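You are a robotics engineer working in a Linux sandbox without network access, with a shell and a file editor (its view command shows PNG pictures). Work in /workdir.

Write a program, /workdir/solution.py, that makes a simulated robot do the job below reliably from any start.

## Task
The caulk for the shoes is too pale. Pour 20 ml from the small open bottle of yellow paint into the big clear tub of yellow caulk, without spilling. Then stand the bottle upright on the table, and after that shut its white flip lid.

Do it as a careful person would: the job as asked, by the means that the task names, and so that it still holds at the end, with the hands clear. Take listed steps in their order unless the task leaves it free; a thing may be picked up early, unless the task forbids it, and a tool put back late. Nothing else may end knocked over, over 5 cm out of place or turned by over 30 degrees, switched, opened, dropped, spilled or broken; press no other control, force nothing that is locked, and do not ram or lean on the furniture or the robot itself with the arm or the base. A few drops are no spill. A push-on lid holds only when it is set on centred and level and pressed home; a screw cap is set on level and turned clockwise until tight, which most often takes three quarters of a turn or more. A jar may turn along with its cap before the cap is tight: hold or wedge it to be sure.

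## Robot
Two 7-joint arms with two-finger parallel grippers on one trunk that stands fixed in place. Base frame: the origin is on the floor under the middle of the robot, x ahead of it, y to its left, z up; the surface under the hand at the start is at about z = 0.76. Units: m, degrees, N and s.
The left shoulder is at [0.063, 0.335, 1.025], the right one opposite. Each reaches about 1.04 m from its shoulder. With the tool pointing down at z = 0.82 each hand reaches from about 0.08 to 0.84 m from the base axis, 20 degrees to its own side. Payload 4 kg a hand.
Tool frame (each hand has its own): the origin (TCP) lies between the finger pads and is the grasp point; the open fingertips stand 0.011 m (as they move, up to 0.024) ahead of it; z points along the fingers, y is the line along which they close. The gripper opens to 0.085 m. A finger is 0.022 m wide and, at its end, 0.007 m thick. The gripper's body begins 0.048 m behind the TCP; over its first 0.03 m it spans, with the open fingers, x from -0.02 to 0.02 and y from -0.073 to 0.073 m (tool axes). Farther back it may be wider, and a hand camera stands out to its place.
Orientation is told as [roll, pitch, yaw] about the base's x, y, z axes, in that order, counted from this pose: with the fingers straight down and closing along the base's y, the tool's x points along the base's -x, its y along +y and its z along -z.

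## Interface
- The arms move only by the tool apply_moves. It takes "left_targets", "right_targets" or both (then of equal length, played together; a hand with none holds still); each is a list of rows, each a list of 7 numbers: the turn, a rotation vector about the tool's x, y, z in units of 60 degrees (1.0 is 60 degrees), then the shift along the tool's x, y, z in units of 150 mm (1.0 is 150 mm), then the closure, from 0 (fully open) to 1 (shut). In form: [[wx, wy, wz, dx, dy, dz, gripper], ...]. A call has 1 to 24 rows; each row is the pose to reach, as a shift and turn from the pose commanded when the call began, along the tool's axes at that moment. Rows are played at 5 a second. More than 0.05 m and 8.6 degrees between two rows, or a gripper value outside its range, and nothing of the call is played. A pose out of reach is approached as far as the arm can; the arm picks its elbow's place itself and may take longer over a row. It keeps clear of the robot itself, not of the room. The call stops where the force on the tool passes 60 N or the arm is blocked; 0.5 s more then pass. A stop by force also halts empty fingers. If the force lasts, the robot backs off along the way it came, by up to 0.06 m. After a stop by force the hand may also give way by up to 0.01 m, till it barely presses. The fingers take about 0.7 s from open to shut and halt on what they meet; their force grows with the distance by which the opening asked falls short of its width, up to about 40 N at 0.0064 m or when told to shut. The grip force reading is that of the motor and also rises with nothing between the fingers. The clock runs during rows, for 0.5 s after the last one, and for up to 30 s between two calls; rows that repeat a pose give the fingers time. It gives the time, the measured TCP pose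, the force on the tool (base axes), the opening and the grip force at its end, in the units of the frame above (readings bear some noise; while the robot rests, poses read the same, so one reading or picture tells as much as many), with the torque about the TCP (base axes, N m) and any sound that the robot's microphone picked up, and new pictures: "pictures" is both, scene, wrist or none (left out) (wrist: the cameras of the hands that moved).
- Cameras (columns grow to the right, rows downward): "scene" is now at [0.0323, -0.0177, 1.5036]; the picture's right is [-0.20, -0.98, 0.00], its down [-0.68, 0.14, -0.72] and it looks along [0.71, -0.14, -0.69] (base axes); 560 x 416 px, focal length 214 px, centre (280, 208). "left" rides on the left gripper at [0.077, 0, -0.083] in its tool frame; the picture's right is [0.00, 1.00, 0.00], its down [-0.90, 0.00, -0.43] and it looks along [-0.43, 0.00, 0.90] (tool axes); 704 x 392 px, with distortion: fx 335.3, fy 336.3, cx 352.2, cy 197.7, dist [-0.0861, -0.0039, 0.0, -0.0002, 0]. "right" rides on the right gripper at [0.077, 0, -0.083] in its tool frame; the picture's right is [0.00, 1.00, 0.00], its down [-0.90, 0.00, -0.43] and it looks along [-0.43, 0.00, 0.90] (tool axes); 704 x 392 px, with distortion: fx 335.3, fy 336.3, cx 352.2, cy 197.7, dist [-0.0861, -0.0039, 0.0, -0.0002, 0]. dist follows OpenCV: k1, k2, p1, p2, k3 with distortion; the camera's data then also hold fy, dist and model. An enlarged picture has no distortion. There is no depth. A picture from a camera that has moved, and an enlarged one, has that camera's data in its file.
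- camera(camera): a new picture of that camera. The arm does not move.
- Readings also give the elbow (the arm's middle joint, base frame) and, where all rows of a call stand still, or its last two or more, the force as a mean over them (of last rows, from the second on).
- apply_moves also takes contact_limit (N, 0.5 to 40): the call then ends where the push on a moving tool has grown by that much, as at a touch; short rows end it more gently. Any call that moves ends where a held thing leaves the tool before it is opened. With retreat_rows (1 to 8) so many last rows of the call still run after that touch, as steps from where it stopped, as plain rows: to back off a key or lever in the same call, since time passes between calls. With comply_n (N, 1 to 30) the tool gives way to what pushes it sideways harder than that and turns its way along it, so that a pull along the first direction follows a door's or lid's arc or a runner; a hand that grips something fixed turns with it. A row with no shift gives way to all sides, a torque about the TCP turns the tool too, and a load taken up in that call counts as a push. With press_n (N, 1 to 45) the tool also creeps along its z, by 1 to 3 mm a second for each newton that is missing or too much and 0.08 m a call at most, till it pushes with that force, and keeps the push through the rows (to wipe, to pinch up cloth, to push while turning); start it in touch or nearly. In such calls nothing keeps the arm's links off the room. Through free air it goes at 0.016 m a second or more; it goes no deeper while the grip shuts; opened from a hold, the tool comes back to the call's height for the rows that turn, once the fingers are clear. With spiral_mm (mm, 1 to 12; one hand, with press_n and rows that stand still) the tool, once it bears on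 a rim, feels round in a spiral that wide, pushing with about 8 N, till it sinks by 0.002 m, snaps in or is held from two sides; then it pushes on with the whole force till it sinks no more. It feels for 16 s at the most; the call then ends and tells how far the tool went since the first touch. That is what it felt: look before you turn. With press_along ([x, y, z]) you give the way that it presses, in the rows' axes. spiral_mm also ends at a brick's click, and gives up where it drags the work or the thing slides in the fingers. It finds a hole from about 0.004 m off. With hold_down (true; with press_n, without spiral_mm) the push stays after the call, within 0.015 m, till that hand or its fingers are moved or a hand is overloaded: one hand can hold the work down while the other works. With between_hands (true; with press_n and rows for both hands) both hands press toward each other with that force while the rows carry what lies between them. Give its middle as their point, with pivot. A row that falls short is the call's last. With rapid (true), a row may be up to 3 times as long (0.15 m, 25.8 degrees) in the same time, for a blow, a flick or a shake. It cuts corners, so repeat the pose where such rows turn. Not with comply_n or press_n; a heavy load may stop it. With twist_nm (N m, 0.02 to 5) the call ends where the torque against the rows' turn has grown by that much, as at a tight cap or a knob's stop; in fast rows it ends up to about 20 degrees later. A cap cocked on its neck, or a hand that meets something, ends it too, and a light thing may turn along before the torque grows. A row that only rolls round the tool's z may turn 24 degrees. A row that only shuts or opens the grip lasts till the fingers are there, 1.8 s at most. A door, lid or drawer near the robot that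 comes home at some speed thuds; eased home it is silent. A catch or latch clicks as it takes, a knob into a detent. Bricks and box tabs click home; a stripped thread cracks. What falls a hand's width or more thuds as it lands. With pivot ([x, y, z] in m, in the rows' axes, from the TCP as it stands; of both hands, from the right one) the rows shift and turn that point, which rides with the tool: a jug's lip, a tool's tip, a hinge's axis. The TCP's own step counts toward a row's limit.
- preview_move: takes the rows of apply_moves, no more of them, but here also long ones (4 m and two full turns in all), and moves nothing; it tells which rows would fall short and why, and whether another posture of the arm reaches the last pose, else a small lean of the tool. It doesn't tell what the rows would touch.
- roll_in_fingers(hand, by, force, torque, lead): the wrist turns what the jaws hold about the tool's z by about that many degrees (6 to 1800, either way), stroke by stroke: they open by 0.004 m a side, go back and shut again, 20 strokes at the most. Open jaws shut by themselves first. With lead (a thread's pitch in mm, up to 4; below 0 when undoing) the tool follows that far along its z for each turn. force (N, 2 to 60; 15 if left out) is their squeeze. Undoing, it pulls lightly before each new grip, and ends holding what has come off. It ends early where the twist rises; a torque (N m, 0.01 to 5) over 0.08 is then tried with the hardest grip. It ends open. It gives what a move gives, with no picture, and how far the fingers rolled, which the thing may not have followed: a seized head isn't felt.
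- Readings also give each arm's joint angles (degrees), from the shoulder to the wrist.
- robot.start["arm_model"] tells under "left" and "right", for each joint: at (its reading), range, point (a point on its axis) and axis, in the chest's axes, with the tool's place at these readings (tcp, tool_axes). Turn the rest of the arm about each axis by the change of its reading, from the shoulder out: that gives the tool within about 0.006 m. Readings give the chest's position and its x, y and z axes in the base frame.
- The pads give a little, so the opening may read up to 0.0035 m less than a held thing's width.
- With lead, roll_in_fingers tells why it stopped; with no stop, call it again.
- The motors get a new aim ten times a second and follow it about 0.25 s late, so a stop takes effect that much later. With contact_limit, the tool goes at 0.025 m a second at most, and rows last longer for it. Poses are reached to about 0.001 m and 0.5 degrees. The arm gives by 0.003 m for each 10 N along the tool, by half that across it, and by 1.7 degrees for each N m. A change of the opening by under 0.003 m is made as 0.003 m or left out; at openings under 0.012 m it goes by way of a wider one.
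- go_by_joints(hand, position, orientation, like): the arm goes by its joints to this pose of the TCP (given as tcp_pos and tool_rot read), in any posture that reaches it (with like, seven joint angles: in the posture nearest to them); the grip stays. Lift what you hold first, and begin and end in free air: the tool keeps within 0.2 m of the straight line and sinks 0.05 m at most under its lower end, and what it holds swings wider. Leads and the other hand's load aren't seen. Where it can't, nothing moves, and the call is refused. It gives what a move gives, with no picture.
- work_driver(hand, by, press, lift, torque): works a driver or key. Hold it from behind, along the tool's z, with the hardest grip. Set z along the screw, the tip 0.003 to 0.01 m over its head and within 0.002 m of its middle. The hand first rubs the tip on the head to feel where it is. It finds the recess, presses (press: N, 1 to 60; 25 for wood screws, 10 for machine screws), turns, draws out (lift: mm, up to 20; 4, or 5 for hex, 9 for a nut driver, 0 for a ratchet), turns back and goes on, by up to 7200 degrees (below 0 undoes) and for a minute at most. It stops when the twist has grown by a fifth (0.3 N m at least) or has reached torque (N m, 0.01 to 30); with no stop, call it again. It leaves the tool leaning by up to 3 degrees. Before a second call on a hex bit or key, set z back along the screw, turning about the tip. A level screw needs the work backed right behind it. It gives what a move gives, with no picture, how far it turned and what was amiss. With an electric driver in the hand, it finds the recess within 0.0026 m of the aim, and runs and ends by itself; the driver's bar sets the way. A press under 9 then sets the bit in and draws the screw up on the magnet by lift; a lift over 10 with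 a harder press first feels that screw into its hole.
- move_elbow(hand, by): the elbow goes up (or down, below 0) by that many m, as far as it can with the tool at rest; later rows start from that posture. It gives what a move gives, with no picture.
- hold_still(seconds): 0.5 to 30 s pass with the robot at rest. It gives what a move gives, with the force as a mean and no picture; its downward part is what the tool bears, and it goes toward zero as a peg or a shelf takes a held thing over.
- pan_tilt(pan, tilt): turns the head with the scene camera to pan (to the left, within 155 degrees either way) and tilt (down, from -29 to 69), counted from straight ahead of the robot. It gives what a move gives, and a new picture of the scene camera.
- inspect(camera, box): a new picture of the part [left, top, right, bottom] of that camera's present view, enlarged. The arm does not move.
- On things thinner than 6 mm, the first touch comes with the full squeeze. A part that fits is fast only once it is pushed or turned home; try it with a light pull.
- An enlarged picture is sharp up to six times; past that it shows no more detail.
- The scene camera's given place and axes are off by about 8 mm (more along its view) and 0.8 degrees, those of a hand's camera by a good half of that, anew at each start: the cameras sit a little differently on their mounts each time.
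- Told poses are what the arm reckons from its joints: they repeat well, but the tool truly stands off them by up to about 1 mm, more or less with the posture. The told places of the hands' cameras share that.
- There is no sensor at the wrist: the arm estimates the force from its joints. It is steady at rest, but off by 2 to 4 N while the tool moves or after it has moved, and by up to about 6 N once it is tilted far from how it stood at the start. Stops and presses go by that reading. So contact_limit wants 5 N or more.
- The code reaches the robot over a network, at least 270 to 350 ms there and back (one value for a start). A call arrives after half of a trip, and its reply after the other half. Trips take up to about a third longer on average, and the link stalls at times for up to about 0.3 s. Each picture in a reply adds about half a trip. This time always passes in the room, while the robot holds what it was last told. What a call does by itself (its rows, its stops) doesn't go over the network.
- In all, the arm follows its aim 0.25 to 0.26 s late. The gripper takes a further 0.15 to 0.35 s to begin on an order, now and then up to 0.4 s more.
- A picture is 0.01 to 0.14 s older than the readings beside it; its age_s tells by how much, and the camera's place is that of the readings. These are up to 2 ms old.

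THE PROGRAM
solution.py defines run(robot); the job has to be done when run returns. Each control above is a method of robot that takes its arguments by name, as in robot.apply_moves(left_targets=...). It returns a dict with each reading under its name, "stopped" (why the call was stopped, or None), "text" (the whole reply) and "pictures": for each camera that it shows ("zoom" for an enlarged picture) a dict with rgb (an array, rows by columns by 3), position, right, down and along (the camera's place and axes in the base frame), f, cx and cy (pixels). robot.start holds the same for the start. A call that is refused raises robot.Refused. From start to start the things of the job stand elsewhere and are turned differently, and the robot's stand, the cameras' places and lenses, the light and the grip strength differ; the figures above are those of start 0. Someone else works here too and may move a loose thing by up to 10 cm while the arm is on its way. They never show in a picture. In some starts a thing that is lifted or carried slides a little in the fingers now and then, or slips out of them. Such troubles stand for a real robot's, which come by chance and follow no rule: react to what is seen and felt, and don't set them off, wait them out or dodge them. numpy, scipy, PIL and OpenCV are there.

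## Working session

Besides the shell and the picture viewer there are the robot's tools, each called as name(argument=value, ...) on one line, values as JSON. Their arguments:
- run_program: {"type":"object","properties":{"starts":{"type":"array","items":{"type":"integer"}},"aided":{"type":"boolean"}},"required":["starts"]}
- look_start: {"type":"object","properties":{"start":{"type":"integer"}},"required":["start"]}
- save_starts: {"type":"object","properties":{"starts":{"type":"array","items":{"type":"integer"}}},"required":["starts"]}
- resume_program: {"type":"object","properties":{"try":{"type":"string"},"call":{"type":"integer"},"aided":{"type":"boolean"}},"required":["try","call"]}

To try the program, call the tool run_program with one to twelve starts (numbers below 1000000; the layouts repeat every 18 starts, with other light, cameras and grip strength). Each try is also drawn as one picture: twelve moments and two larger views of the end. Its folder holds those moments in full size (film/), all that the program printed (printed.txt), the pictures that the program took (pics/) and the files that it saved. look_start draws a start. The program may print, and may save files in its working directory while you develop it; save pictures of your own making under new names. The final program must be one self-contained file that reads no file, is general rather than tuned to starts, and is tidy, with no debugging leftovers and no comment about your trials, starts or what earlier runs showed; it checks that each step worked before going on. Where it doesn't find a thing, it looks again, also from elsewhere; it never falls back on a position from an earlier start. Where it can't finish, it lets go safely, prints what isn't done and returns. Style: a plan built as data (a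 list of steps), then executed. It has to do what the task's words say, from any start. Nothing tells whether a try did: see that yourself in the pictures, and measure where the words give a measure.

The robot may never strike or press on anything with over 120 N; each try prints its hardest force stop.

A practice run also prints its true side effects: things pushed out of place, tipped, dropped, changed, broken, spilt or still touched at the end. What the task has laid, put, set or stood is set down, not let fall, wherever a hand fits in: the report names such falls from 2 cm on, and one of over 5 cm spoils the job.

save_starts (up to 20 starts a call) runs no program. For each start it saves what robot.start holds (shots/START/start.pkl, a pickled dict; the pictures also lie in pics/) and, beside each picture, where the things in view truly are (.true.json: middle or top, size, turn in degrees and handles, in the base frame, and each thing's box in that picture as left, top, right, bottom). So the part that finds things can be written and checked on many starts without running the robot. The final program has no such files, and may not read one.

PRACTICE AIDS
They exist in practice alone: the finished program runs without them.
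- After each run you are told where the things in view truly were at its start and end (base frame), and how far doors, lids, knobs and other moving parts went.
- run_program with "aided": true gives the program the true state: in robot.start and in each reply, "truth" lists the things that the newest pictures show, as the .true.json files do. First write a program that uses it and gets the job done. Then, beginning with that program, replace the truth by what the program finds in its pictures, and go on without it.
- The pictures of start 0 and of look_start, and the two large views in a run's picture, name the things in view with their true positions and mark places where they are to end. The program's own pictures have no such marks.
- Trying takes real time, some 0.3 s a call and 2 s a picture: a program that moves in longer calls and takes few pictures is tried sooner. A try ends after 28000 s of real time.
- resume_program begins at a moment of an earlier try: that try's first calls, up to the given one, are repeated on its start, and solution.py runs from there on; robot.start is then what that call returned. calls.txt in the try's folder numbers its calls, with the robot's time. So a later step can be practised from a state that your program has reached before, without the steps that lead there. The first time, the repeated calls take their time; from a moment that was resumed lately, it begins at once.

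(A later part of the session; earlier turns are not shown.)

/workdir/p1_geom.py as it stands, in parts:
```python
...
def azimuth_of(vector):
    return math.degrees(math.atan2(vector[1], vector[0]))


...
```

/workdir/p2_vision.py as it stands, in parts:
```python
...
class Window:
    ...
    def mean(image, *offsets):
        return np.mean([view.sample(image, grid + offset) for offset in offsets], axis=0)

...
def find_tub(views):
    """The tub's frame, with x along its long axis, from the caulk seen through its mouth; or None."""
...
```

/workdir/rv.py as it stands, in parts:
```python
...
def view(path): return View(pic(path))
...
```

View /workdir/runs/032_start93/film.png

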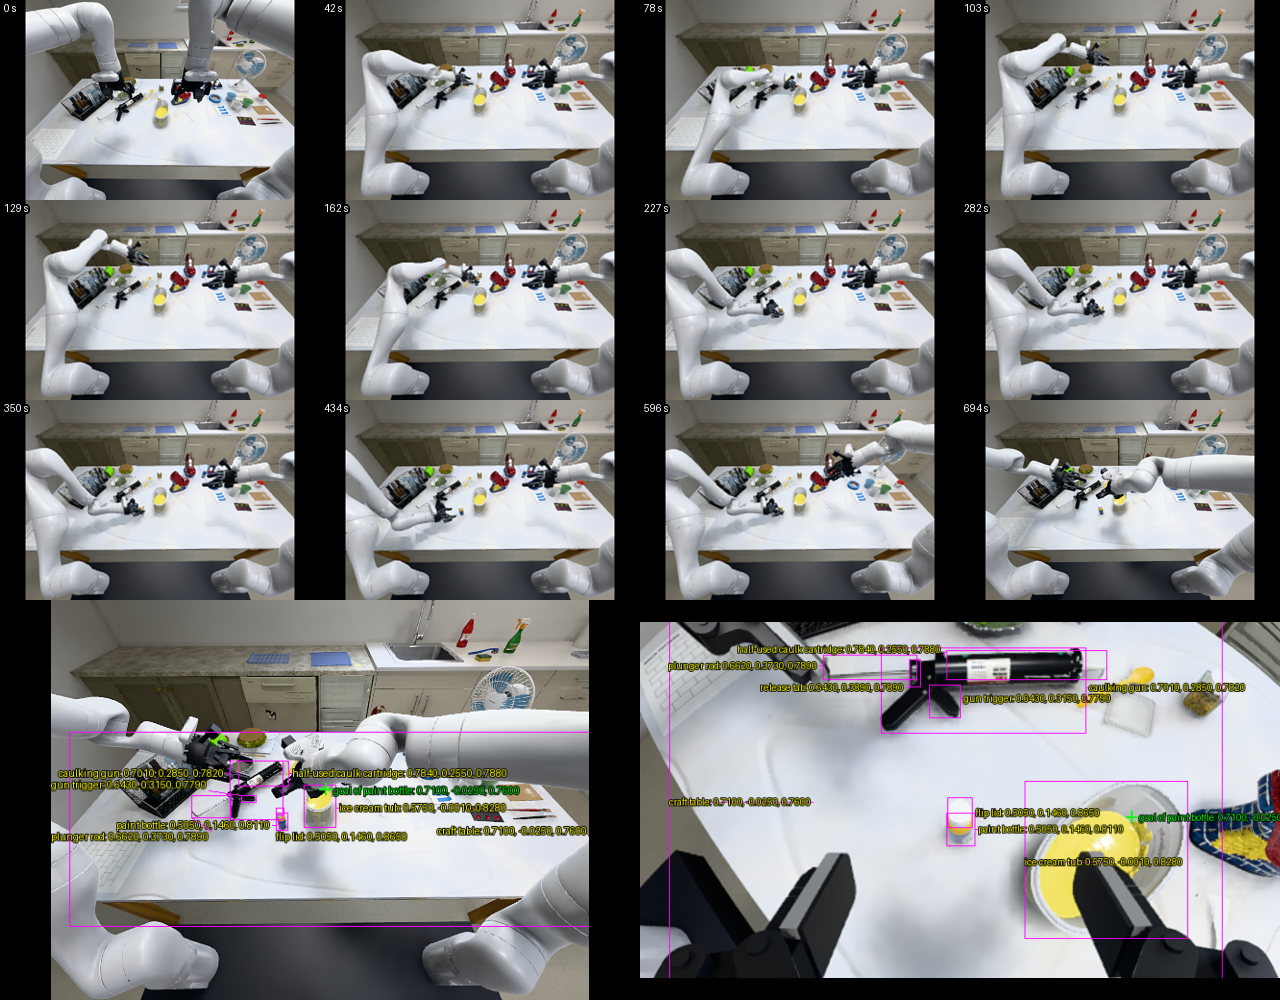

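```bash
cd /workdir; ls runs/032_start93/film; cat runs/032_start93/printed.txt; cat dev_cal.py | head -60; ls
```

```text
00_0s.png
01_42s.png
02_78s.png
03_103s.png
04_129s.png
05_162s.png
06_227s.png
07_282s.png
08_350s.png
09_434s.png
10_596s.png
11_694s.png
Could not bring the bottle to a clear spot yet: the bottle slid in the fingers.
Poured 18.3 ml, by weight.
The bottle stands upright with its lid shut.
# pour on the bare table, one dip with given (tilt, hold)
CAL = json.load(open('/workdir/cal.json')).get(str(START))
FAKE = []
_pp = pouring_pose
def pouring_pose(tub, held, azimuth, tilt):
    return _pp(FAKE[0] if FAKE else tub, held, azimuth, tilt)
_pour = Job.pour
def pour(self):
    room = self.room_of(HOLDER); grip = grip_pose(self.bottle, self.around); held = compose(invert(grip), self.bottle)
    spots = [p for p in table_grid(0.04).reshape(-1, 3) if 0.38 < p[0] < 0.68 and -0.2 < p[1] < 0.2 and np.linalg.norm(p - self.tub.p) > 0.17 and np.linalg.norm(p - self.bottle.p) > 0.12 and self.clutter.is_bare(p)]
    spots.sort(key=lambda p: math.dist(p[:2], (0.5, -0.1)))
    def rate(p):
        FAKE[:] = [standing(p, 0)]
        return max(ease(self.arms.kinematics[HOLDER], room, through(pour_path(grip, self.tub, held, az), 0.04, 10), self.arms.joints(HOLDER))[0] for az in POUR_AZIMUTHS), None
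    FAKE[:] = [standing(pick(spots, rate, 'fake', good=0.2, least=0.06)[0], 0)]
    _pour(self)
Job.pour = pour
_dip = Job.dip
_tf = tilt_for
def dip(self, azimuth):
    global tilt_for
    tilt_for = (lambda wanted, w: _tf(CAL, w)) if CAL and not self.pours else _tf
    log('   DIP [%.2f, 1] took 0' % tilt_for(WANTED_ML - self.poured(), self.weight), 'w', self.weight, 'lean', round(lean_of(compose(invert(self.first_held), self.held)), 1))
    _dip(self, azimuth)
Job.dip = dip
bak_031
base.py
build.sh
c1.py
cal.json
d1.py
d2.py
d30.py
dev_cal.py
dev_common.py
dev_data.py
dev_lid.py
dev_nopour.py
ds.py
e1.py
e2.py
e3.py
e4.py
e5.py
e6.py
e7.py
exp.json
f1.py
f2.py
fit.npy
kin.py
lib.py
mont.py
p1_geom.py
p2_vision.py
p3_plan.py
p3b_arms.py
p4_job.py
pics
plan_lib.py
runs
rv.py
shots
solution.py
start0
t1.py
t10.py
t11.py
t12.py
t13.py
t14.py
t15.py
t16.py
t17.py
t18.py
t19.py
t2.py
t20.py
t21.py
t22.py
t23.py
t23b.py
t24.py
t25.py
t26.py
t27.py
t28.py
t29.py
t3.py
t30.py
t4.py
t5.py
t6.py
t7.py
t8.py
t9.py
tab.py
truth_lib.py
w1.py
```

```bash
cd /workdir; cat cal.json
```

```text
{"57": 15, "61": 16, "62": 14, "59": 16}
```

```bash
cd /workdir && cut -c1-110 runs/032_start93/calls.txt | awk '{print}' | grep -v -E "hold_still|apply_moves" | head -120
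```

```text
1 12.3 s go_by_joints
2 12.6 s camera
3 13.0 s camera
4 13.4 s camera
5 13.9 s camera
6 28.5 s go_by_joints
7 28.9 s camera
8 29.3 s camera
9 33.2 s go_by_joints
10 33.5 s camera
11 35.1 s pan_tilt
12 38.6 s go_by_joints
15 42.2 s camera
17 44.2 s camera
18 44.7 s camera
19 45.2 s camera
20 45.7 s camera
22 48.7 s camera
23 49.1 s camera
24 49.7 s camera
28 64.8 s go_by_joints
31 68.1 s camera
33 70.3 s camera
35 73.2 s camera
36 73.6 s camera
37 74.2 s camera
40 78.6 s camera
41 79.1 s camera
42 79.5 s camera
43 80.1 s camera
45 83.2 s camera
46 83.7 s camera
47 84.2 s camera
49 86.8 s camera
50 87.2 s camera
51 87.7 s camera
61 105.8 s go_by_joints
62 106.0 s camera
63 106.6 s camera
64 109.8 s go_by_joints
65 110.1 s camera
66 110.5 s camera
67 115.3 s go_by_joints
68 115.7 s camera
69 116.1 s camera
70 116.6 s camera
71 117.2 s camera
72 118.8 s pan_tilt
73 129.3 s go_by_joints
76 133.2 s camera
77 133.6 s camera
78 134.1 s camera
79 134.6 s camera
81 136.8 s camera
82 137.4 s camera
83 137.8 s camera
84 138.3 s camera
86 141.3 s camera
87 141.8 s camera
88 142.2 s camera
89 142.7 s camera
92 147.2 s camera
94 150.3 s camera
95 150.7 s camera
96 151.2 s camera
97 151.7 s camera
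99 154.3 s camera
100 154.8 s camera
101 155.2 s camera
103 157.9 s camera
105 160.1 s camera
107 162.7 s camera
108 163.2 s camera
110 165.6 s camera
112 168.1 s camera
113 168.6 s camera
114 169.1 s camera
115 169.6 s camera
117 172.1 s camera
119 174.8 s camera
121 177.6 s camera
123 180.4 s camera
124 180.9 s camera
126 183.7 s camera
127 184.1 s camera
128 184.6 s camera
130 187.4 s camera
131 187.8 s camera
132 188.3 s camera
133 188.8 s camera
135 191.7 s camera
137 194.4 s camera
138 194.9 s camera
139 195.4 s camera
140 195.8 s camera
147 207.9 s camera
148 208.4 s camera
149 208.9 s camera
150 209.4 s camera
152 215.4 s go_by_joints
155 218.7 s camera
156 219.2 s camera
157 219.7 s camera
158 220.2 s camera
160 222.3 s camera
161 222.8 s camera
162 223.2 s camera
163 223.7 s camera
165 226.6 s camera
166 227.1 s camera
200 278.3 s camera
234 328.5 s camera
235 328.9 s camera
269 379.2 s camera
273 392.4 s go_by_joints
276 395.8 s camera
278 397.9 s camera
279 398.3 s camera
280 398.8 s camera
281 399.2 s camera
```

run_program(starts=[102,103,104,105,106,107,1008,2009,3010,4011,5012,6013], aided=false)

```text
start 102: the program ran to its end; ended at 644 s after 406 calls; force stops 0; side effects: none; picture: runs/033_start102/film.png
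truly, at the start (base frame, m): paint bottle middle [0.765, -0.063, 0.811], turned 11.0 degrees; ice cream tub middle [0.432, -0.073, 0.828], turned 85.0 degrees; craft table top [0.71, -0.075, 0.76], turned -90.0 degrees; flip lid middle [0.76, -0.038, 0.872], turned to 128.0 degrees (shut 0.0, open 150.0); gun trigger middle [0.643, 0.265, 0.779], turned to -0.0 degrees (shut 0.0, open 42.0); caulking gun middle [0.701, 0.235, 0.782], turned -43.0 degrees; plastic spatula middle [0.62, -0.283, 0.764], turned 27.0 degrees; release tab middle [0.643, 0.339, 0.789], turned to -0.0 degrees (shut 0.0, open 10.0); plunger rod middle [0.662, 0.323, 0.789], slid to 0.1072 (shut 0.0, open 0.2)
truly, at the end (base frame, m): paint bottle middle [0.536, 0.141, 0.811], turned 162.0 degrees; ice cream tub middle [0.432, -0.073, 0.828], turned 85.0 degrees; craft table top [0.71, -0.075, 0.76], turned -90.0 degrees; flip lid middle [0.537, 0.141, 0.865], turned to -0.0 degrees (shut 0.0, open 150.0); gun trigger middle [0.643, 0.265, 0.779], turned to -0.0 degrees (shut 0.0, open 42.0); release tab middle [0.643, 0.339, 0.789], turned to -0.0 degrees (shut 0.0, open 10.0); caulking gun middle [0.701, 0.235, 0.782], turned -43.0 degrees; plunger rod middle [0.662, 0.323, 0.789], slid to 0.1072 (shut 0.0, open 0.2); half-used caulk cartridge middle [0.784, 0.205, 0.788], turned -44.0 degrees
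truly, parts that move: flip lid turns from 0 (shut) to 150 (open) degrees: 128 at the start, -0 to 129 on the way, -0 at the end; gun trigger turns from 0 (shut) to 42 (open) degrees: -0 at the start, -0 to -0 on the way, -0 at the end; release tab turns from 0 (shut) to 10 (open) degrees: -0 at the start, -0 to -0 on the way, -0 at the end; plunger rod slides from 0 (shut) to 200 (open) mm: 107.2 at the start, 107.2 to 107.2 on the way, 107.2 at the end; shoe strap turns from -58 (shut) to 70 (open) degrees: -58 at the start, -58 to -58 on the way, -58 at the end; shoe strap turns from -58 (shut) to 70 (open) degrees: -58 at the start, -58 to -58 on the way, -58 at the end; shoe strap turns from -58 (shut) to 70 (open) degrees: -58 at the start, -58 to -58 on the way, -58 at the end
Poured 20.1 ml, by weight.
The bottle stands upright with its lid shut.

start 103: the program ran to its end; ended at 514 s after 327 calls; force stops 0; side effects: none; picture: runs/033_start103/film.png
truly, at the start (base frame, m): paint bottle middle [0.8, -0.006, 0.811], turned 101.0 degrees; ice cream tub middle [0.474, 0.075, 0.828], turned -75.0 degrees; craft table top [0.76, -0.025, 0.76], turned -90.0 degrees; flip lid middle [0.775, -0.011, 0.872], turned to 128.0 degrees (shut 0.0, open 150.0); plastic spatula middle [0.67, -0.233, 0.764], turned 27.0 degrees
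truly, at the end (base frame, m): paint bottle middle [0.658, 0.085, 0.811], turned 133.0 degrees; ice cream tub middle [0.474, 0.075, 0.828], turned -75.0 degrees; craft table top [0.76, -0.025, 0.76], turned -90.0 degrees; flip lid middle [0.658, 0.085, 0.865], turned to -0.0 degrees (shut 0.0, open 150.0); caulking gun middle [0.751, 0.285, 0.782], turned -43.0 degrees; gun trigger middle [0.693, 0.315, 0.779], turned to -0.0 degrees (shut 0.0, open 42.0); half-used caulk cartridge middle [0.834, 0.255, 0.788], turned -44.0 degrees; plunger rod middle [0.712, 0.373, 0.789], slid to 0.1072 (shut 0.0, open 0.2); release tab middle [0.693, 0.389, 0.789], turned to -0.0 degrees (shut 0.0, open 10.0); shoe strap middle [0.845, -0.196, 0.892], turned to -58.0 degrees (shut -58.0, open 70.0); clear square lid middle [0.91, 0.08, 0.763], turned -68.0 degrees; caulked platform shoe middle [0.841, -0.187, 0.866], turned -66.0 degrees; plastic spatula middle [0.67, -0.233, 0.764], turned 27.0 degrees; plastic spoon middle [0.933, 0.125, 0.766], turned -20.0 degrees
truly, parts that move: flip lid turns from 0 (shut) to 150 (open) degrees: 128 at the start, -0 to 128.8 on the way, -0 at the end; shoe strap turns from -58 (shut) to 70 (open) degrees: -58 at the start, -58 to -58 on the way, -58 at the end; release tab turns from 0 (shut) to 10 (open) degrees: -0 at the start, -0 to -0 on the way, -0 at the end; plunger rod slides from 0 (shut) to 200 (open) mm: 107.2 at the start, 107.2 to 107.2 on the way, 107.2 at the end; gun trigger turns from 0 (shut) to 42 (open) degrees: -0 at the start, -0 to -0 on the way, -0 at the end
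Poured 19.8 ml, by weight.
The bottle stands upright with its lid shut.

start 104: the program ran to its end; ended at 546 s after 317 calls; force stops 0; side effects: none; picture: runs/033_start104/film.png
truly, at the start (base frame, m): paint bottle middle [0.514, 0.009, 0.811], turned 0.0 degrees; ice cream tub middle [0.328, -0.094, 0.828], turned -43.0 degrees; craft table top [0.66, -0.075, 0.76], turned -90.0 degrees; flip lid middle [0.514, 0.035, 0.872], turned to 128.0 degrees (shut 0.0, open 150.0); gun trigger middle [0.593, 0.265, 0.779], turned to -0.0 degrees (shut 0.0, open 42.0); caulking gun middle [0.651, 0.235, 0.782], turned -43.0 degrees; release tab middle [0.593, 0.339, 0.789], turned to -0.0 degrees (shut 0.0, open 10.0); plunger rod middle [0.612, 0.323, 0.789], slid to 0.1072 (shut 0.0, open 0.2); plastic spatula middle [0.57, -0.283, 0.764], turned 27.0 degrees; shoe strap middle [0.745, -0.246, 0.892], turned to -58.0 degrees (shut -58.0, open 70.0); half-used caulk cartridge middle [0.734, 0.205, 0.788], turned -43.0 degrees
truly, at the end (base frame, m): paint bottle middle [0.536, 0.093, 0.811], turned 178.0 degrees; ice cream tub middle [0.328, -0.094, 0.828], turned -43.0 degrees; craft table top [0.66, -0.075, 0.76], turned -90.0 degrees; flip lid middle [0.536, 0.093, 0.865], turned to 0.0 degrees (shut 0.0, open 150.0); gun trigger middle [0.593, 0.265, 0.779], turned to -0.0 degrees (shut 0.0, open 42.0); caulking gun middle [0.651, 0.235, 0.782], turned -43.0 degrees; plunger rod middle [0.612, 0.323, 0.789], slid to 0.1072 (shut 0.0, open 0.2); release tab middle [0.593, 0.339, 0.789], turned to -0.0 degrees (shut 0.0, open 10.0); half-used caulk cartridge middle [0.734, 0.205, 0.788], turned -43.0 degrees; caulked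 platform shoe middle [0.741, -0.237, 0.866], turned -66.0 degrees; clear square lid middle [0.81, 0.03, 0.763], turned -68.0 degrees; plastic spatula middle [0.57, -0.283, 0.764], turned 27.0 degrees
truly, parts that move: flip lid turns from 0 (shut) to 150 (open) degrees: 128 at the start, -0 to 128.6 on the way, 0 at the end; gun trigger turns from 0 (shut) to 42 (open) degrees: -0 at the start, -0 to -0 on the way, -0 at the end; release tab turns from 0 (shut) to 10 (open) degrees: -0 at the start, -0 to -0 on the way, -0 at the end; plunger rod slides from 0 (shut) to 200 (open) mm: 107.2 at the start, 107.2 to 107.2 on the way, 107.2 at the end; shoe strap turns from -58 (shut) to 70 (open) degrees: -58 at the start, -58 to -58 on the way, -58 at the end
Poured 19.2 ml, by weight.
The bottle stands upright with its lid shut.

start 105: the program ran to its end; ended at 514 s after 375 calls; force stops 0; side effects: none; picture: runs/033_start105/film.png
truly, at the start (base frame, m): paint bottle middle [0.685, 0.011, 0.811], turned 141.0 degrees; ice cream tub middle [0.544, -0.055, 0.828], turned 13.0 degrees; craft table top [0.71, -0.075, 0.76], turned -90.0 degrees; plastic spatula middle [0.62, -0.283, 0.764], turned 27.0 degrees; gun trigger middle [0.643, 0.265, 0.779], turned to -0.0 degrees (shut 0.0, open 42.0)
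truly, at the end (base frame, m): paint bottle middle [0.547, 0.124, 0.811], turned 132.0 degrees; ice cream tub middle [0.544, -0.055, 0.828], turned 13.0 degrees; craft table top [0.71, -0.075, 0.76], turned -90.0 degrees; flip lid middle [0.548, 0.124, 0.865], turned to -0.0 degrees (shut 0.0, open 150.0); gun trigger middle [0.643, 0.265, 0.779], turned to -0.0 degrees (shut 0.0, open 42.0); caulking gun middle [0.701, 0.235, 0.782], turned -43.0 degrees; plunger rod middle [0.662, 0.323, 0.789], slid to 0.1072 (shut 0.0, open 0.2); release tab middle [0.643, 0.339, 0.789], turned to -0.0 degrees (shut 0.0, open 10.0); half-used caulk cartridge middle [0.784, 0.205, 0.788], turned -44.0 degrees
truly, parts that move: gun trigger turns from 0 (shut) to 42 (open) degrees: -0 at the start, -0 to -0 on the way, -0 at the end; shoe strap turns from -58 (shut) to 70 (open) degrees: -58 at the start, -58 to -58 on the way, -58 at the end; flip lid turns from 0 (shut) to 150 (open) degrees: 128 at the start, -0 to 128.6 on the way, -0 at the end; release tab turns from 0 (shut) to 10 (open) degrees: -0 at the start, -0 to -0 on the way, -0 at the end; plunger rod slides from 0 (shut) to 200 (open) mm: 107.2 at the start, 107.2 to 107.2 on the way, 107.2 at the end
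Poured 20.6 ml, by weight.
The bottle stands upright with its lid shut.

start 106: the program ran to its end; ended at 570 s after 338 calls; force stops 0; side effects: none; picture: runs/033_start106/film.png
truly, at the start (base frame, m): paint bottle middle [0.711, -0.036, 0.811], turned -49.0 degrees; ice cream tub middle [0.49, -0.071, 0.828], turned -18.0 degrees; craft table top [0.66, -0.075, 0.76], turned -90.0 degrees; flip lid middle [0.73, -0.019, 0.872], turned to 128.0 degrees (shut 0.0, open 150.0); gun trigger middle [0.593, 0.265, 0.779], turned to -0.0 degrees (shut 0.0, open 42.0); caulking gun middle [0.651, 0.235, 0.782], turned -43.0 degrees; plunger rod middle [0.612, 0.323, 0.789], slid to 0.1072 (shut 0.0, open 0.2); release tab middle [0.593, 0.339, 0.789], turned to -0.0 degrees (shut 0.0, open 10.0); plastic spatula middle [0.57, -0.283, 0.764], turned 27.0 degrees; shoe strap middle [0.745, -0.246, 0.892], turned to -58.0 degrees (shut -58.0, open 70.0); half-used caulk cartridge middle [0.734, 0.205, 0.788], turned -44.0 degrees
truly, at the end (base frame, m): paint bottle middle [0.54, 0.09, 0.811], turned 177.0 degrees; ice cream tub middle [0.49, -0.071, 0.828], turned -18.0 degrees; craft table top [0.66, -0.075, 0.76], turned -90.0 degrees; flip lid middle [0.54, 0.091, 0.865], turned to -0.0 degrees (shut 0.0, open 150.0); gun trigger middle [0.593, 0.265, 0.779], turned to -0.0 degrees (shut 0.0, open 42.0); caulking gun middle [0.651, 0.235, 0.782], turned -43.0 degrees; plunger rod middle [0.612, 0.323, 0.789], slid to 0.1072 (shut 0.0, open 0.2); release tab middle [0.593, 0.339, 0.789], turned to -0.0 degrees (shut 0.0, open 10.0); half-used caulk cartridge middle [0.734, 0.205, 0.788], turned -44.0 degrees; caulked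 platform shoe middle [0.741, -0.237, 0.866], turned -66.0 degrees; clear square lid middle [0.81, 0.03, 0.763], turned -68.0 degrees; plastic spatula middle [0.57, -0.283, 0.764], turned 27.0 degrees; plastic spoon middle [0.833, 0.075, 0.766], turned -20.0 degrees
truly, parts that move: flip lid turns from 0 (shut) to 150 (open) degrees: 128 at the start, -0 to 128.8 on the way, -0 at the end; gun trigger turns from 0 (shut) to 42 (open) degrees: -0 at the start, -0 to -0 on the way, -0 at the end; plunger rod slides from 0 (shut) to 200 (open) mm: 107.2 at the start, 107.2 to 107.2 on the way, 107.2 at the end; release tab turns from 0 (shut) to 10 (open) degrees: -0 at the start, -0 to -0 on the way, -0 at the end; shoe strap turns from -58 (shut) to 70 (open) degrees: -58 at the start, -58 to -58 on the way, -58 at the end
Poured 18.3 ml, by weight.
The bottle stands upright with its lid shut.

start 107: the program ran to its end; ended at 638 s after 432 calls; force stops 0; side effects: none; picture: runs/033_start107/film.png
truly, at the start (base frame, m): paint bottle middle [0.677, -0.058, 0.811], turned -42.0 degrees; ice cream tub middle [0.476, -0.075, 0.828], turned 148.0 degrees; craft table top [0.71, -0.075, 0.76], turned -90.0 degrees; flip lid middle [0.694, -0.039, 0.872], turned to 128.0 degrees (shut 0.0, open 150.0)
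truly, at the end (base frame, m): paint bottle middle [0.559, 0.139, 0.811], turned 132.0 degrees; ice cream tub middle [0.476, -0.075, 0.828], turned 148.0 degrees; craft table top [0.71, -0.075, 0.76], turned -90.0 degrees; flip lid middle [0.56, 0.139, 0.865], turned to -0.0 degrees (shut 0.0, open 150.0); gun trigger middle [0.643, 0.265, 0.779], turned to -0.0 degrees (shut 0.0, open 42.0); caulking gun middle [0.701, 0.235, 0.782], turned -43.0 degrees; plunger rod middle [0.662, 0.323, 0.789], slid to 0.1072 (shut 0.0, open 0.2); release tab middle [0.643, 0.339, 0.789], turned to -0.0 degrees (shut 0.0, open 10.0); half-used caulk cartridge middle [0.784, 0.205, 0.788], turned -44.0 degrees; hot glue stick middle [0.712, 0.552, 0.843], turned -29.0 degrees; hot glue stick middle [0.7, 0.558, 0.843], turned -29.0 degrees
truly, parts that move: flip lid turns from 0 (shut) to 150 (open) degrees: 128 at the start, -0 to 128.8 on the way, -0 at the end; shoe strap turns from -58 (shut) to 70 (open) degrees: -58 at the start, -58 to -58 on the way, -58 at the end; release tab turns from 0 (shut) to 10 (open) degrees: -0 at the start, -0 to -0 on the way, -0 at the end; plunger rod slides from 0 (shut) to 200 (open) mm: 107.2 at the start, 107.2 to 107.2 on the way, 107.2 at the end; gun trigger turns from 0 (shut) to 42 (open) degrees: -0 at the start, -0 to -0 on the way, -0 at the end
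Poured 19.3 ml, by weight.
The bottle stands upright with its lid shut.

start 1008: the program ran to its end; ended at 652 s after 391 calls; force stops 0; side effects: none; picture: runs/033_start1008/film.png
truly, at the start (base frame, m): paint bottle middle [0.724, 0.074, 0.811], turned 16.0 degrees; ice cream tub middle [0.473, -0.16, 0.828], turned 104.0 degrees; craft table top [0.76, -0.025, 0.76], turned -90.0 degrees; flip lid middle [0.717, 0.099, 0.872], turned to 128.0 degrees (shut 0.0, open 150.0); plastic spatula middle [0.67, -0.233, 0.764], turned 27.0 degrees; gun trigger middle [0.693, 0.315, 0.779], turned to -0.0 degrees (shut 0.0, open 42.0)
truly, at the end (base frame, m): paint bottle middle [0.528, 0.073, 0.811], turned 131.0 degrees; ice cream tub middle [0.473, -0.16, 0.828], turned 104.0 degrees; craft table top [0.76, -0.025, 0.76], turned -90.0 degrees; flip lid middle [0.529, 0.074, 0.865], turned to -0.0 degrees (shut 0.0, open 150.0); gun trigger middle [0.693, 0.315, 0.779], turned to -0.0 degrees (shut 0.0, open 42.0); caulking gun middle [0.751, 0.285, 0.782], turned -43.0 degrees; plunger rod middle [0.712, 0.373, 0.789], slid to 0.1072 (shut 0.0, open 0.2); release tab middle [0.693, 0.389, 0.789], turned to -0.0 degrees (shut 0.0, open 10.0); half-used caulk cartridge middle [0.834, 0.255, 0.788], turned -44.0 degrees
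truly, parts that move: flip lid turns from 0 (shut) to 150 (open) degrees: 128 at the start, -0 to 129 on the way, -0 at the end; gun trigger turns from 0 (shut) to 42 (open) degrees: -0 at the start, -0 to -0 on the way, -0 at the end; shoe strap turns from -58 (shut) to 70 (open) degrees: -58 at the start, -58 to -58 on the way, -58 at the end; release tab turns from 0 (shut) to 10 (open) degrees: -0 at the start, -0 to -0 on the way, -0 at the end; plunger rod slides from 0 (shut) to 200 (open) mm: 107.2 at the start, 107.2 to 107.2 on the way, 107.2 at the end
Could not pour 20 ml into the tub yet: the tub does not stand where it was seen before.
Could not pour 20 ml into the tub yet: the bottle slid in the fingers.
Poured 19.0 ml, by weight.
The bottle stands upright with its lid shut.

start 2009: the program ran to its end; ended at 451 s after 258 calls; force stops 0; side effects: none; picture: runs/033_start2009/film.png
truly, at the start (base frame, m): paint bottle middle [0.763, 0.01, 0.811], turned 39.0 degrees; ice cream tub middle [0.449, -0.146, 0.828], turned -180.0 degrees; craft table top [0.76, -0.075, 0.76], turned -90.0 degrees; flip lid middle [0.747, 0.03, 0.872], turned to 128.0 degrees (shut 0.0, open 150.0)
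truly, at the end (base frame, m): paint bottle middle [0.548, 0.095, 0.811], turned 132.0 degrees; ice cream tub middle [0.449, -0.146, 0.828], turned -180.0 degrees; craft table top [0.76, -0.075, 0.76], turned -90.0 degrees; flip lid middle [0.548, 0.095, 0.865], turned to -0.0 degrees (shut 0.0, open 150.0); gun trigger middle [0.693, 0.265, 0.779], turned to -0.0 degrees (shut 0.0, open 42.0); caulking gun middle [0.751, 0.235, 0.782], turned -43.0 degrees; release tab middle [0.693, 0.339, 0.789], turned to -0.0 degrees (shut 0.0, open 10.0); plunger rod middle [0.712, 0.323, 0.789], slid to 0.1072 (shut 0.0, open 0.2); half-used caulk cartridge middle [0.834, 0.205, 0.788], turned -44.0 degrees
truly, parts that move: flip lid turns from 0 (shut) to 150 (open) degrees: 128 at the start, -0 to 128.7 on the way, -0 at the end; shoe strap turns from -58 (shut) to 70 (open) degrees: -58 at the start, -58 to -58 on the way, -58 at the end; release tab turns from 0 (shut) to 10 (open) degrees: -0 at the start, -0 to -0 on the way, -0 at the end; plunger rod slides from 0 (shut) to 200 (open) mm: 107.2 at the start, 107.2 to 107.2 on the way, 107.2 at the end; gun trigger turns from 0 (shut) to 42 (open) degrees: -0 at the start, -0 to -0 on the way, -0 at the end
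Poured 18.7 ml, by weight.
The bottle stands upright with its lid shut.

start 3010: the program ran to its end; ended at 582 s after 362 calls; force stops 0; side effects: none; picture: runs/033_start3010/film.png
truly, at the start (base frame, m): paint bottle middle [0.761, -0.04, 0.811], turned 155.0 degrees; ice cream tub middle [0.559, -0.031, 0.828], turned -144.0 degrees; craft table top [0.71, -0.025, 0.76], turned -90.0 degrees; flip lid middle [0.75, -0.064, 0.872], turned to 128.0 degrees (shut 0.0, open 150.0)
truly, at the end (base frame, m): paint bottle middle [0.525, 0.134, 0.811], turned 130.0 degrees; ice cream tub middle [0.559, -0.031, 0.828], turned -144.0 degrees; craft table top [0.71, -0.025, 0.76], turned -90.0 degrees; flip lid middle [0.525, 0.134, 0.865], turned to -0.0 degrees (shut 0.0, open 150.0); gun trigger middle [0.643, 0.315, 0.779], turned to -0.0 degrees (shut 0.0, open 42.0); caulking gun middle [0.701, 0.285, 0.782], turned -43.0 degrees; plunger rod middle [0.662, 0.373, 0.789], slid to 0.1072 (shut 0.0, open 0.2); release tab middle [0.643, 0.389, 0.789], turned to -0.0 degrees (shut 0.0, open 10.0); half-used caulk cartridge middle [0.784, 0.255, 0.788], turned -44.0 degrees
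truly, parts that move: flip lid turns from 0 (shut) to 150 (open) degrees: 128 at the start, -0 to 128.8 on the way, -0 at the end; shoe strap turns from -58 (shut) to 70 (open) degrees: -58 at the start, -58 to -58 on the way, -58 at the end; release tab turns from 0 (shut) to 10 (open) degrees: -0 at the start, -0 to -0 on the way, -0 at the end; plunger rod slides from 0 (shut) to 200 (open) mm: 107.2 at the start, 107.2 to 107.2 on the way, 107.2 at the end; gun trigger turns from 0 (shut) to 42 (open) degrees: -0 at the start, -0 to -0 on the way, -0 at the end; shoe strap turns from -58 (shut) to 70 (open) degrees: -58 at the start, -58 to -58 on the way, -58 at the end; shoe strap turns from -58 (shut) to 70 (open) degrees: -58 at the start, -58 to -58 on the way, -58 at the end
Poured 18.7 ml, by weight.
The bottle stands upright with its lid shut.

start 4011: the program ran to its end; ended at 431 s after 256 calls; force stops 0; side effects: none; picture: runs/033_start4011/film.png
truly, at the start (base frame, m): paint bottle middle [0.685, 0.011, 0.811], turned 141.0 degrees; ice cream tub middle [0.544, -0.055, 0.828], turned 13.0 degrees; craft table top [0.71, -0.075, 0.76], turned -90.0 degrees; flip lid middle [0.669, -0.009, 0.872], turned to 128.0 degrees (shut 0.0, open 150.0); gun trigger middle [0.643, 0.265, 0.779], turned to -0.0 degrees (shut 0.0, open 42.0); release tab middle [0.643, 0.339, 0.789], turned to -0.0 degrees (shut 0.0, open 10.0)
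truly, at the end (base frame, m): paint bottle middle [0.541, 0.138, 0.811], turned 132.0 degrees; ice cream tub middle [0.544, -0.055, 0.828], turned 13.0 degrees; craft table top [0.71, -0.075, 0.76], turned -90.0 degrees; flip lid middle [0.541, 0.139, 0.865], turned to -0.0 degrees (shut 0.0, open 150.0); gun trigger middle [0.643, 0.265, 0.779], turned to -0.0 degrees (shut 0.0, open 42.0); caulking gun middle [0.701, 0.235, 0.782], turned -43.0 degrees; release tab middle [0.643, 0.339, 0.789], turned to -0.0 degrees (shut 0.0, open 10.0); plunger rod middle [0.662, 0.323, 0.789], slid to 0.1072 (shut 0.0, open 0.2); half-used caulk cartridge middle [0.784, 0.205, 0.788], turned -44.0 degrees
truly, parts that move: flip lid turns from 0 (shut) to 150 (open) degrees: 128 at the start, -0 to 128.6 on the way, -0 at the end; gun trigger turns from 0 (shut) to 42 (open) degrees: -0 at the start, -0 to -0 on the way, -0 at the end; release tab turns from 0 (shut) to 10 (open) degrees: -0 at the start, -0 to -0 on the way, -0 at the end; shoe strap turns from -58 (shut) to 70 (open) degrees: -58 at the start, -58 to -58 on the way, -58 at the end; plunger rod slides from 0 (shut) to 200 (open) mm: 107.2 at the start, 107.2 to 107.2 on the way, 107.2 at the end
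Poured 19.8 ml, by weight.
The bottle stands upright with its lid shut.

start 5012: the program ran to its end; ended at 702 s after 497 calls; force stops 0; side effects: none; picture: runs/033_start5012/film.png
truly, at the start (base frame, m): paint bottle middle [0.729, -0.025, 0.811], turned -125.0 degrees; ice cream tub middle [0.56, -0.055, 0.828], turned 104.0 degrees; craft table top [0.71, -0.025, 0.76], turned -90.0 degrees; flip lid middle [0.75, -0.04, 0.872], turned to 128.0 degrees (shut 0.0, open 150.0); gun trigger middle [0.643, 0.315, 0.779], turned to -0.0 degrees (shut 0.0, open 42.0)
truly, at the end (base frame, m): paint bottle middle [0.539, 0.174, 0.811], turned 178.0 degrees; ice cream tub middle [0.56, -0.055, 0.828], turned 104.0 degrees; craft table top [0.71, -0.025, 0.76], turned -90.0 degrees; flip lid middle [0.539, 0.174, 0.865], turned to -0.0 degrees (shut 0.0, open 150.0); gun trigger middle [0.643, 0.315, 0.779], turned to -0.0 degrees (shut 0.0, open 42.0); caulking gun middle [0.701, 0.285, 0.782], turned -43.0 degrees; release tab middle [0.643, 0.389, 0.789], turned to -0.0 degrees (shut 0.0, open 10.0); plunger rod middle [0.662, 0.373, 0.789], slid to 0.1072 (shut 0.0, open 0.2); half-used caulk cartridge middle [0.784, 0.255, 0.788], turned -43.0 degrees
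truly, parts that move: flip lid turns from 0 (shut) to 150 (open) degrees: 128 at the start, -0 to 129 on the way, -0 at the end; gun trigger turns from 0 (shut) to 42 (open) degrees: -0 at the start, -0 to -0 on the way, -0 at the end; shoe strap turns from -58 (shut) to 70 (open) degrees: -58 at the start, -58 to -58 on the way, -58 at the end; release tab turns from 0 (shut) to 10 (open) degrees: -0 at the start, -0 to -0 on the way, -0 at the end; plunger rod slides from 0 (shut) to 200 (open) mm: 107.2 at the start, 107.2 to 107.2 on the way, 107.2 at the end; shoe strap turns from -58 (shut) to 70 (open) degrees: -58 at the start, -58 to -58 on the way, -58 at the end; shoe strap turns from -58 (shut) to 70 (open) degrees: -58 at the start, -58 to -58 on the way, -58 at the end
Poured 19.4 ml, by weight.
The bottle stands upright with its lid shut.

start 6013: the program ran to its end; ended at 485 s after 303 calls; force stops 0; side effects: none; picture: runs/033_start6013/film.png
truly, at the start (base frame, m): paint bottle middle [0.788, -0.046, 0.811], turned 114.0 degrees; ice cream tub middle [0.461, -0.156, 0.828], turned 22.0 degrees; craft table top [0.76, -0.075, 0.76], turned -90.0 degrees; flip lid middle [0.765, -0.057, 0.872], turned to 128.0 degrees (shut 0.0, open 150.0); plastic spatula middle [0.67, -0.283, 0.764], turned 27.0 degrees
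truly, at the end (base frame, m): paint bottle middle [0.554, 0.089, 0.811], turned 132.0 degrees; ice cream tub middle [0.461, -0.156, 0.828], turned 22.0 degrees; craft table top [0.76, -0.075, 0.76], turned -90.0 degrees; flip lid middle [0.554, 0.089, 0.865], turned to -0.0 degrees (shut 0.0, open 150.0); gun trigger middle [0.693, 0.265, 0.779], turned to -0.0 degrees (shut 0.0, open 42.0); caulking gun middle [0.751, 0.235, 0.782], turned -43.0 degrees; release tab middle [0.693, 0.339, 0.789], turned to -0.0 degrees (shut 0.0, open 10.0); plunger rod middle [0.712, 0.323, 0.789], slid to 0.1072 (shut 0.0, open 0.2); half-used caulk cartridge middle [0.834, 0.205, 0.788], turned -43.0 degrees
truly, parts that move: flip lid turns from 0 (shut) to 150 (open) degrees: 128 at the start, -0 to 128.5 on the way, -0 at the end; shoe strap turns from -58 (shut) to 70 (open) degrees: -58 at the start, -58 to -58 on the way, -58 at the end; release tab turns from 0 (shut) to 10 (open) degrees: -0 at the start, -0 to -0 on the way, -0 at the end; plunger rod slides from 0 (shut) to 200 (open) mm: 107.2 at the start, 107.2 to 107.2 on the way, 107.2 at the end; gun trigger turns from 0 (shut) to 42 (open) degrees: -0 at the start, -0 to -0 on the way, -0 at the end
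Poured 20.7 ml, by weight.
The bottle stands upright with its lid shut.
```

```bash
cd /workdir; grep -v -E "hold_still|apply_moves" runs/033_start1008/calls.txt | cut -c1-60 | tr '\n' ';' | cut -c1-2500; echo; ls runs/033_start1008/pics/*right.png runs/033_start1008/pics/*scene.png; cat mont.py; cat rv.py | head -30
```

```text
1 11.6 s go_by_joints;2 12.0 s camera;3 24.8 s go_by_joints;4 25.1 s camera;5 28.9 s go_by_joints;6 29.2 s camera;7 30.8 s pan_tilt;8 34.0 s go_by_joints;11 37.6 s camera;13 39.5 s camera;15 42.4 s camera;19 53.5 s go_by_joints;22 56.6 s camera;24 58.5 s camera;26 61.5 s camera;29 66.2 s camera;31 68.9 s camera;33 71.7 s camera;35 74.5 s camera;37 77.2 s camera;39 79.8 s camera;46 91.1 s camera;48 108.1 s go_by_joints;51 111.3 s camera;53 113.2 s camera;55 116.0 s camera;58 120.5 s camera;60 123.2 s camera;62 125.8 s camera;64 128.5 s camera;71 140.2 s camera;73 145.5 s go_by_joints;76 148.6 s camera;78 150.5 s camera;80 153.3 s camera;114 203.2 s camera;148 252.4 s camera;182 302.1 s camera;183 305.2 s go_by_joints;184 305.5 s camera;187 308.4 s camera;189 311.6 s camera;191 314.1 s camera;193 316.5 s camera;195 319.0 s camera;197 321.5 s camera;199 324.3 s camera;201 328.8 s camera;202 329.8 s camera;215 361.7 s go_by_joints;216 362.0 s camera;217 365.8 s go_by_joints;218 366.1 s camera;219 370.0 s go_by_joints;220 370.3 s camera;221 371.7 s pan_tilt;222 374.6 s go_by_joints;223 374.9 s camera;224 376.9 s go_by_joints;227 380.5 s camera;229 382.5 s camera;231 385.5 s camera;234 390.5 s camera;236 393.5 s camera;246 410.7 s go_by_joints;247 411.0 s camera;248 414.7 s go_by_joints;249 415.0 s camera;250 418.9 s go_by_joints;251 419.2 s camera;252 420.7 s pan_tilt;253 423.4 s go_by_joints;254 423.8 s camera;255 425.8 s go_by_joints;258 429.5 s camera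;260 431.5 s camera;262 434.8 s camera;265 439.8 s camera;267 443.0 s camera;269 445.4 s camera;271 447.9 s camera;273 450.6 s camera;275 453.1 s camera;277 455.8 s camera;279 461.0 s camera;280 461.9 s camera;284 471.7 s camera;287 478.5 s camera;292 488.5 s camera;326 538.1 s camera;360 587.2 s camera;364 593.6 s camera;366 598.4 s go_by_joints;369 601.6 s camera;371 603.6 s camera;373 606.4 s camera;376 611.0 s camera;377 619.7 s go_by_joints;390 649.4 s camera;

runs/033_start1008/pics/000_right.png
runs/033_start1008/pics/000_scene.png
runs/033_start1008/pics/003_right.png
runs/033_start1008/pics/009_scene.png
runs/033_start1008/pics/214_right.png
runs/033_start1008/pics/234_right.png
runs/033_start1008/pics/249_right.png
runs/033_start1008/pics/255_scene.png
runs/033_start1008/pics/257_right.png
runs/033_start1008/pics/282_right.png
runs/033_start1008/pics/288_scene.png
runs/033_start1008/pics/290_right.png
runs/033_start1008/pics/317_right.png
import sys
from PIL import Image, ImageDraw
out,cols,scale=sys.argv[1],int(sys.argv[2]),float(sys.argv[3])
ims=[Image.open(f).convert('RGB') for f in sys.argv[4:]]
w=int(max(i.width for i in ims)*scale);h=int(max(i.height for i in ims)*scale)
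W=Image.new('RGB',(w*cols,h*((len(ims)+cols-1)//cols)))
for k,i in enumerate(ims):
    i=i.resize((int(i.width*scale),int(i.height*scale)),Image.LANCZOS)
    ImageDraw.Draw(i).text((3,3),'/'.join(sys.argv[4+k].split('/')[-3::2]),fill=(255,0,0))
    W.paste(i,(w*(k%cols),h*(k//cols)))
W.save(out)
# load a run's picture as a View
import json,numpy as np
from PIL import Image, ImageDraw
exec(open('/workdir/solution.py').read().split('# ======== dev only')[0])
def pic(path):
    j=json.load(open(path.replace('.png','.json'))); j={k:(np.array(v) if isinstance(v,list) else v) for k,v in j.items()}
    j['rgb']=np.array(Image.open(path).convert('RGB')); return j
def view(path): return View(pic(path))
def crop(v,pts,z=4,extra=()):
    w=v.project(pts); lo=np.maximum(w.min(0).astype(int),0); hi=w.max(0).astype(int)
    ims=[v.camera['rgb']]+[np.dstack([np.clip(e*255,0,255).astype(np.uint8)]*3) for e in extra]
    return np.hstack([cv2.resize(i[lo[1]:hi[1],lo[0]:hi[0]],None,fx=z,fy=z,interpolation=cv2.INTER_CUBIC) for i in ims])
```

```bash
cd /workdir && P=runs/033_start1008/pics; python3 mont.py pics/m1008.png 2 1 $P/214_right.png $P/234_right.png $P/257_right.png $P/317_right.png; python3 - <<'E'
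exec(open('/workdir/rv.py').read())
for n in (214,234,257,290,317):
    v=view(f'/workdir/runs/033_start1008/pics/{n}_right.png'); t=find_tub([v])
    print(n, None if t is None else (t.p.round(3), round(azimuth_of(t.R[:,0]))), (v.camera['rgb'].max(axis=2)>=251).mean().round(3), v.lemon.sum().round())
E
```

```text
214 (array([ 0.477, -0.158,  0.76 ]), 101) 0.108 6997.0
234 None 0.0 4063.0
257 (array([ 0.477, -0.157,  0.76 ]), 101) 0.0 6925.0
290 (array([ 0.477, -0.158,  0.76 ]), 100) 0.004 6793.0
317 (array([ 0.476, -0.16 ,  0.76 ]), 102) 0.0 4487.0
```

View /workdir/pics/m1008.png

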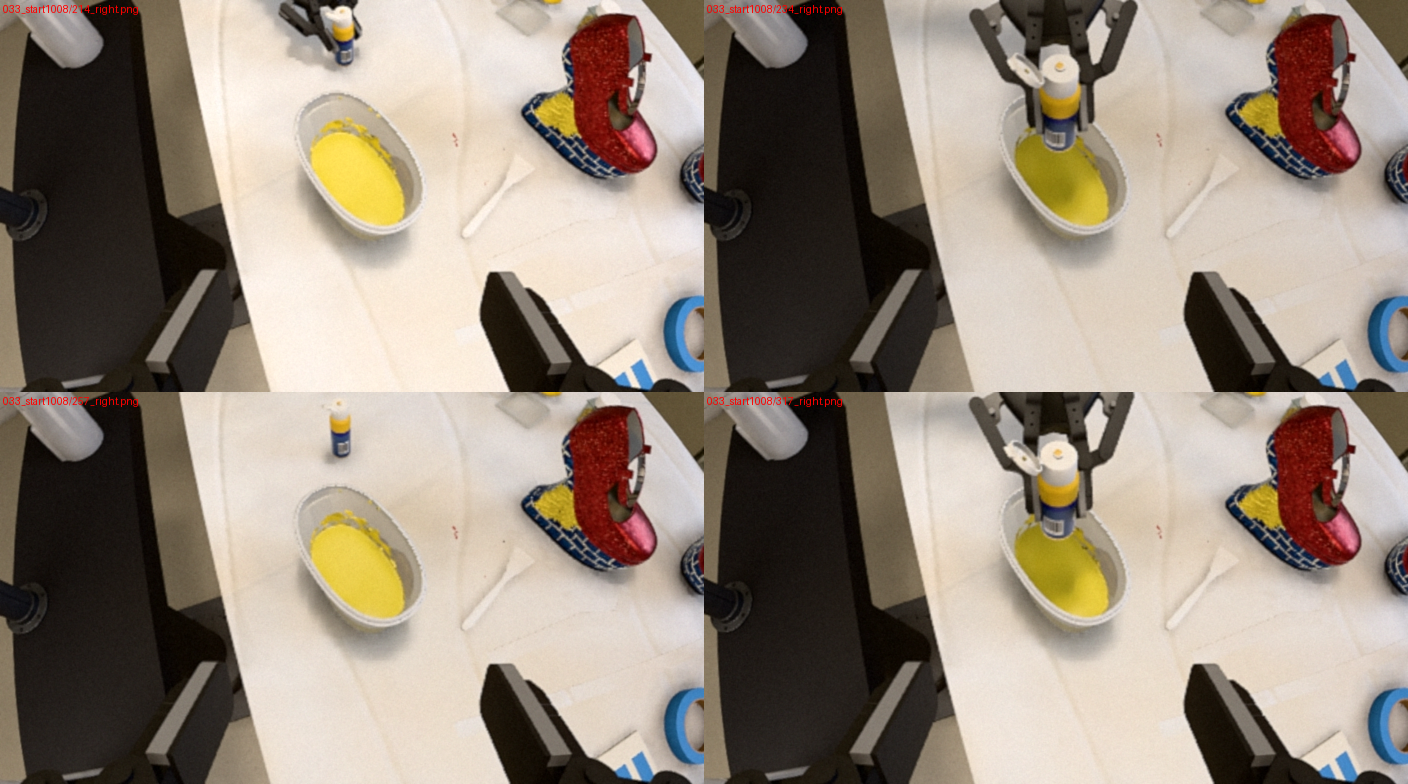

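```bash
cd /workdir && ls shots | head -60 | tr '\n' ' '; ls shots/0 shots/0/pics; cat ds.py | head -40; nproc
```

```text
0 1 10 11 12 13 14 15 16 17 2 3 4 5 6 7 8 9 shots/0:
pics
start.pkl

shots/0/pics:
000_left.json
000_left.png
000_left.true.json
000_right.json
000_right.png
000_right.true.json
000_scene.json
000_scene.png
000_scene.true.json
import pickle,glob,numpy as np
from PIL import Image, ImageDraw
STARTS=[18,19,21,22,23,24,25,26,27,31,32,33]
def data(s):
    return {d['tag']:d for d in pickle.load(open(f'/workdir/runs/019_start{s}/data.pkl','rb'))}
def tr(d,name):
    for t in d['truth']:
        if t['name']==name: return t
def montage(ims,cols,out,scale=1.0,labels=None):
    ims=[Image.fromarray(np.ascontiguousarray(i).astype(np.uint8)).convert('RGB') for i in ims]
    w=int(max(i.width for i in ims)*scale);h=int(max(i.height for i in ims)*scale)
    W=Image.new('RGB',(w*cols,h*((len(ims)+cols-1)//cols)))
    for k,i in enumerate(ims):
        i=i.resize((int(i.width*scale),int(i.height*scale)),Image.LANCZOS)
        if labels: ImageDraw.Draw(i).text((3,3),str(labels[k]),fill=(255,0,0))
        W.paste(i,(w*(k%cols),h*(k//cols)))
    W.save(out)
2
```

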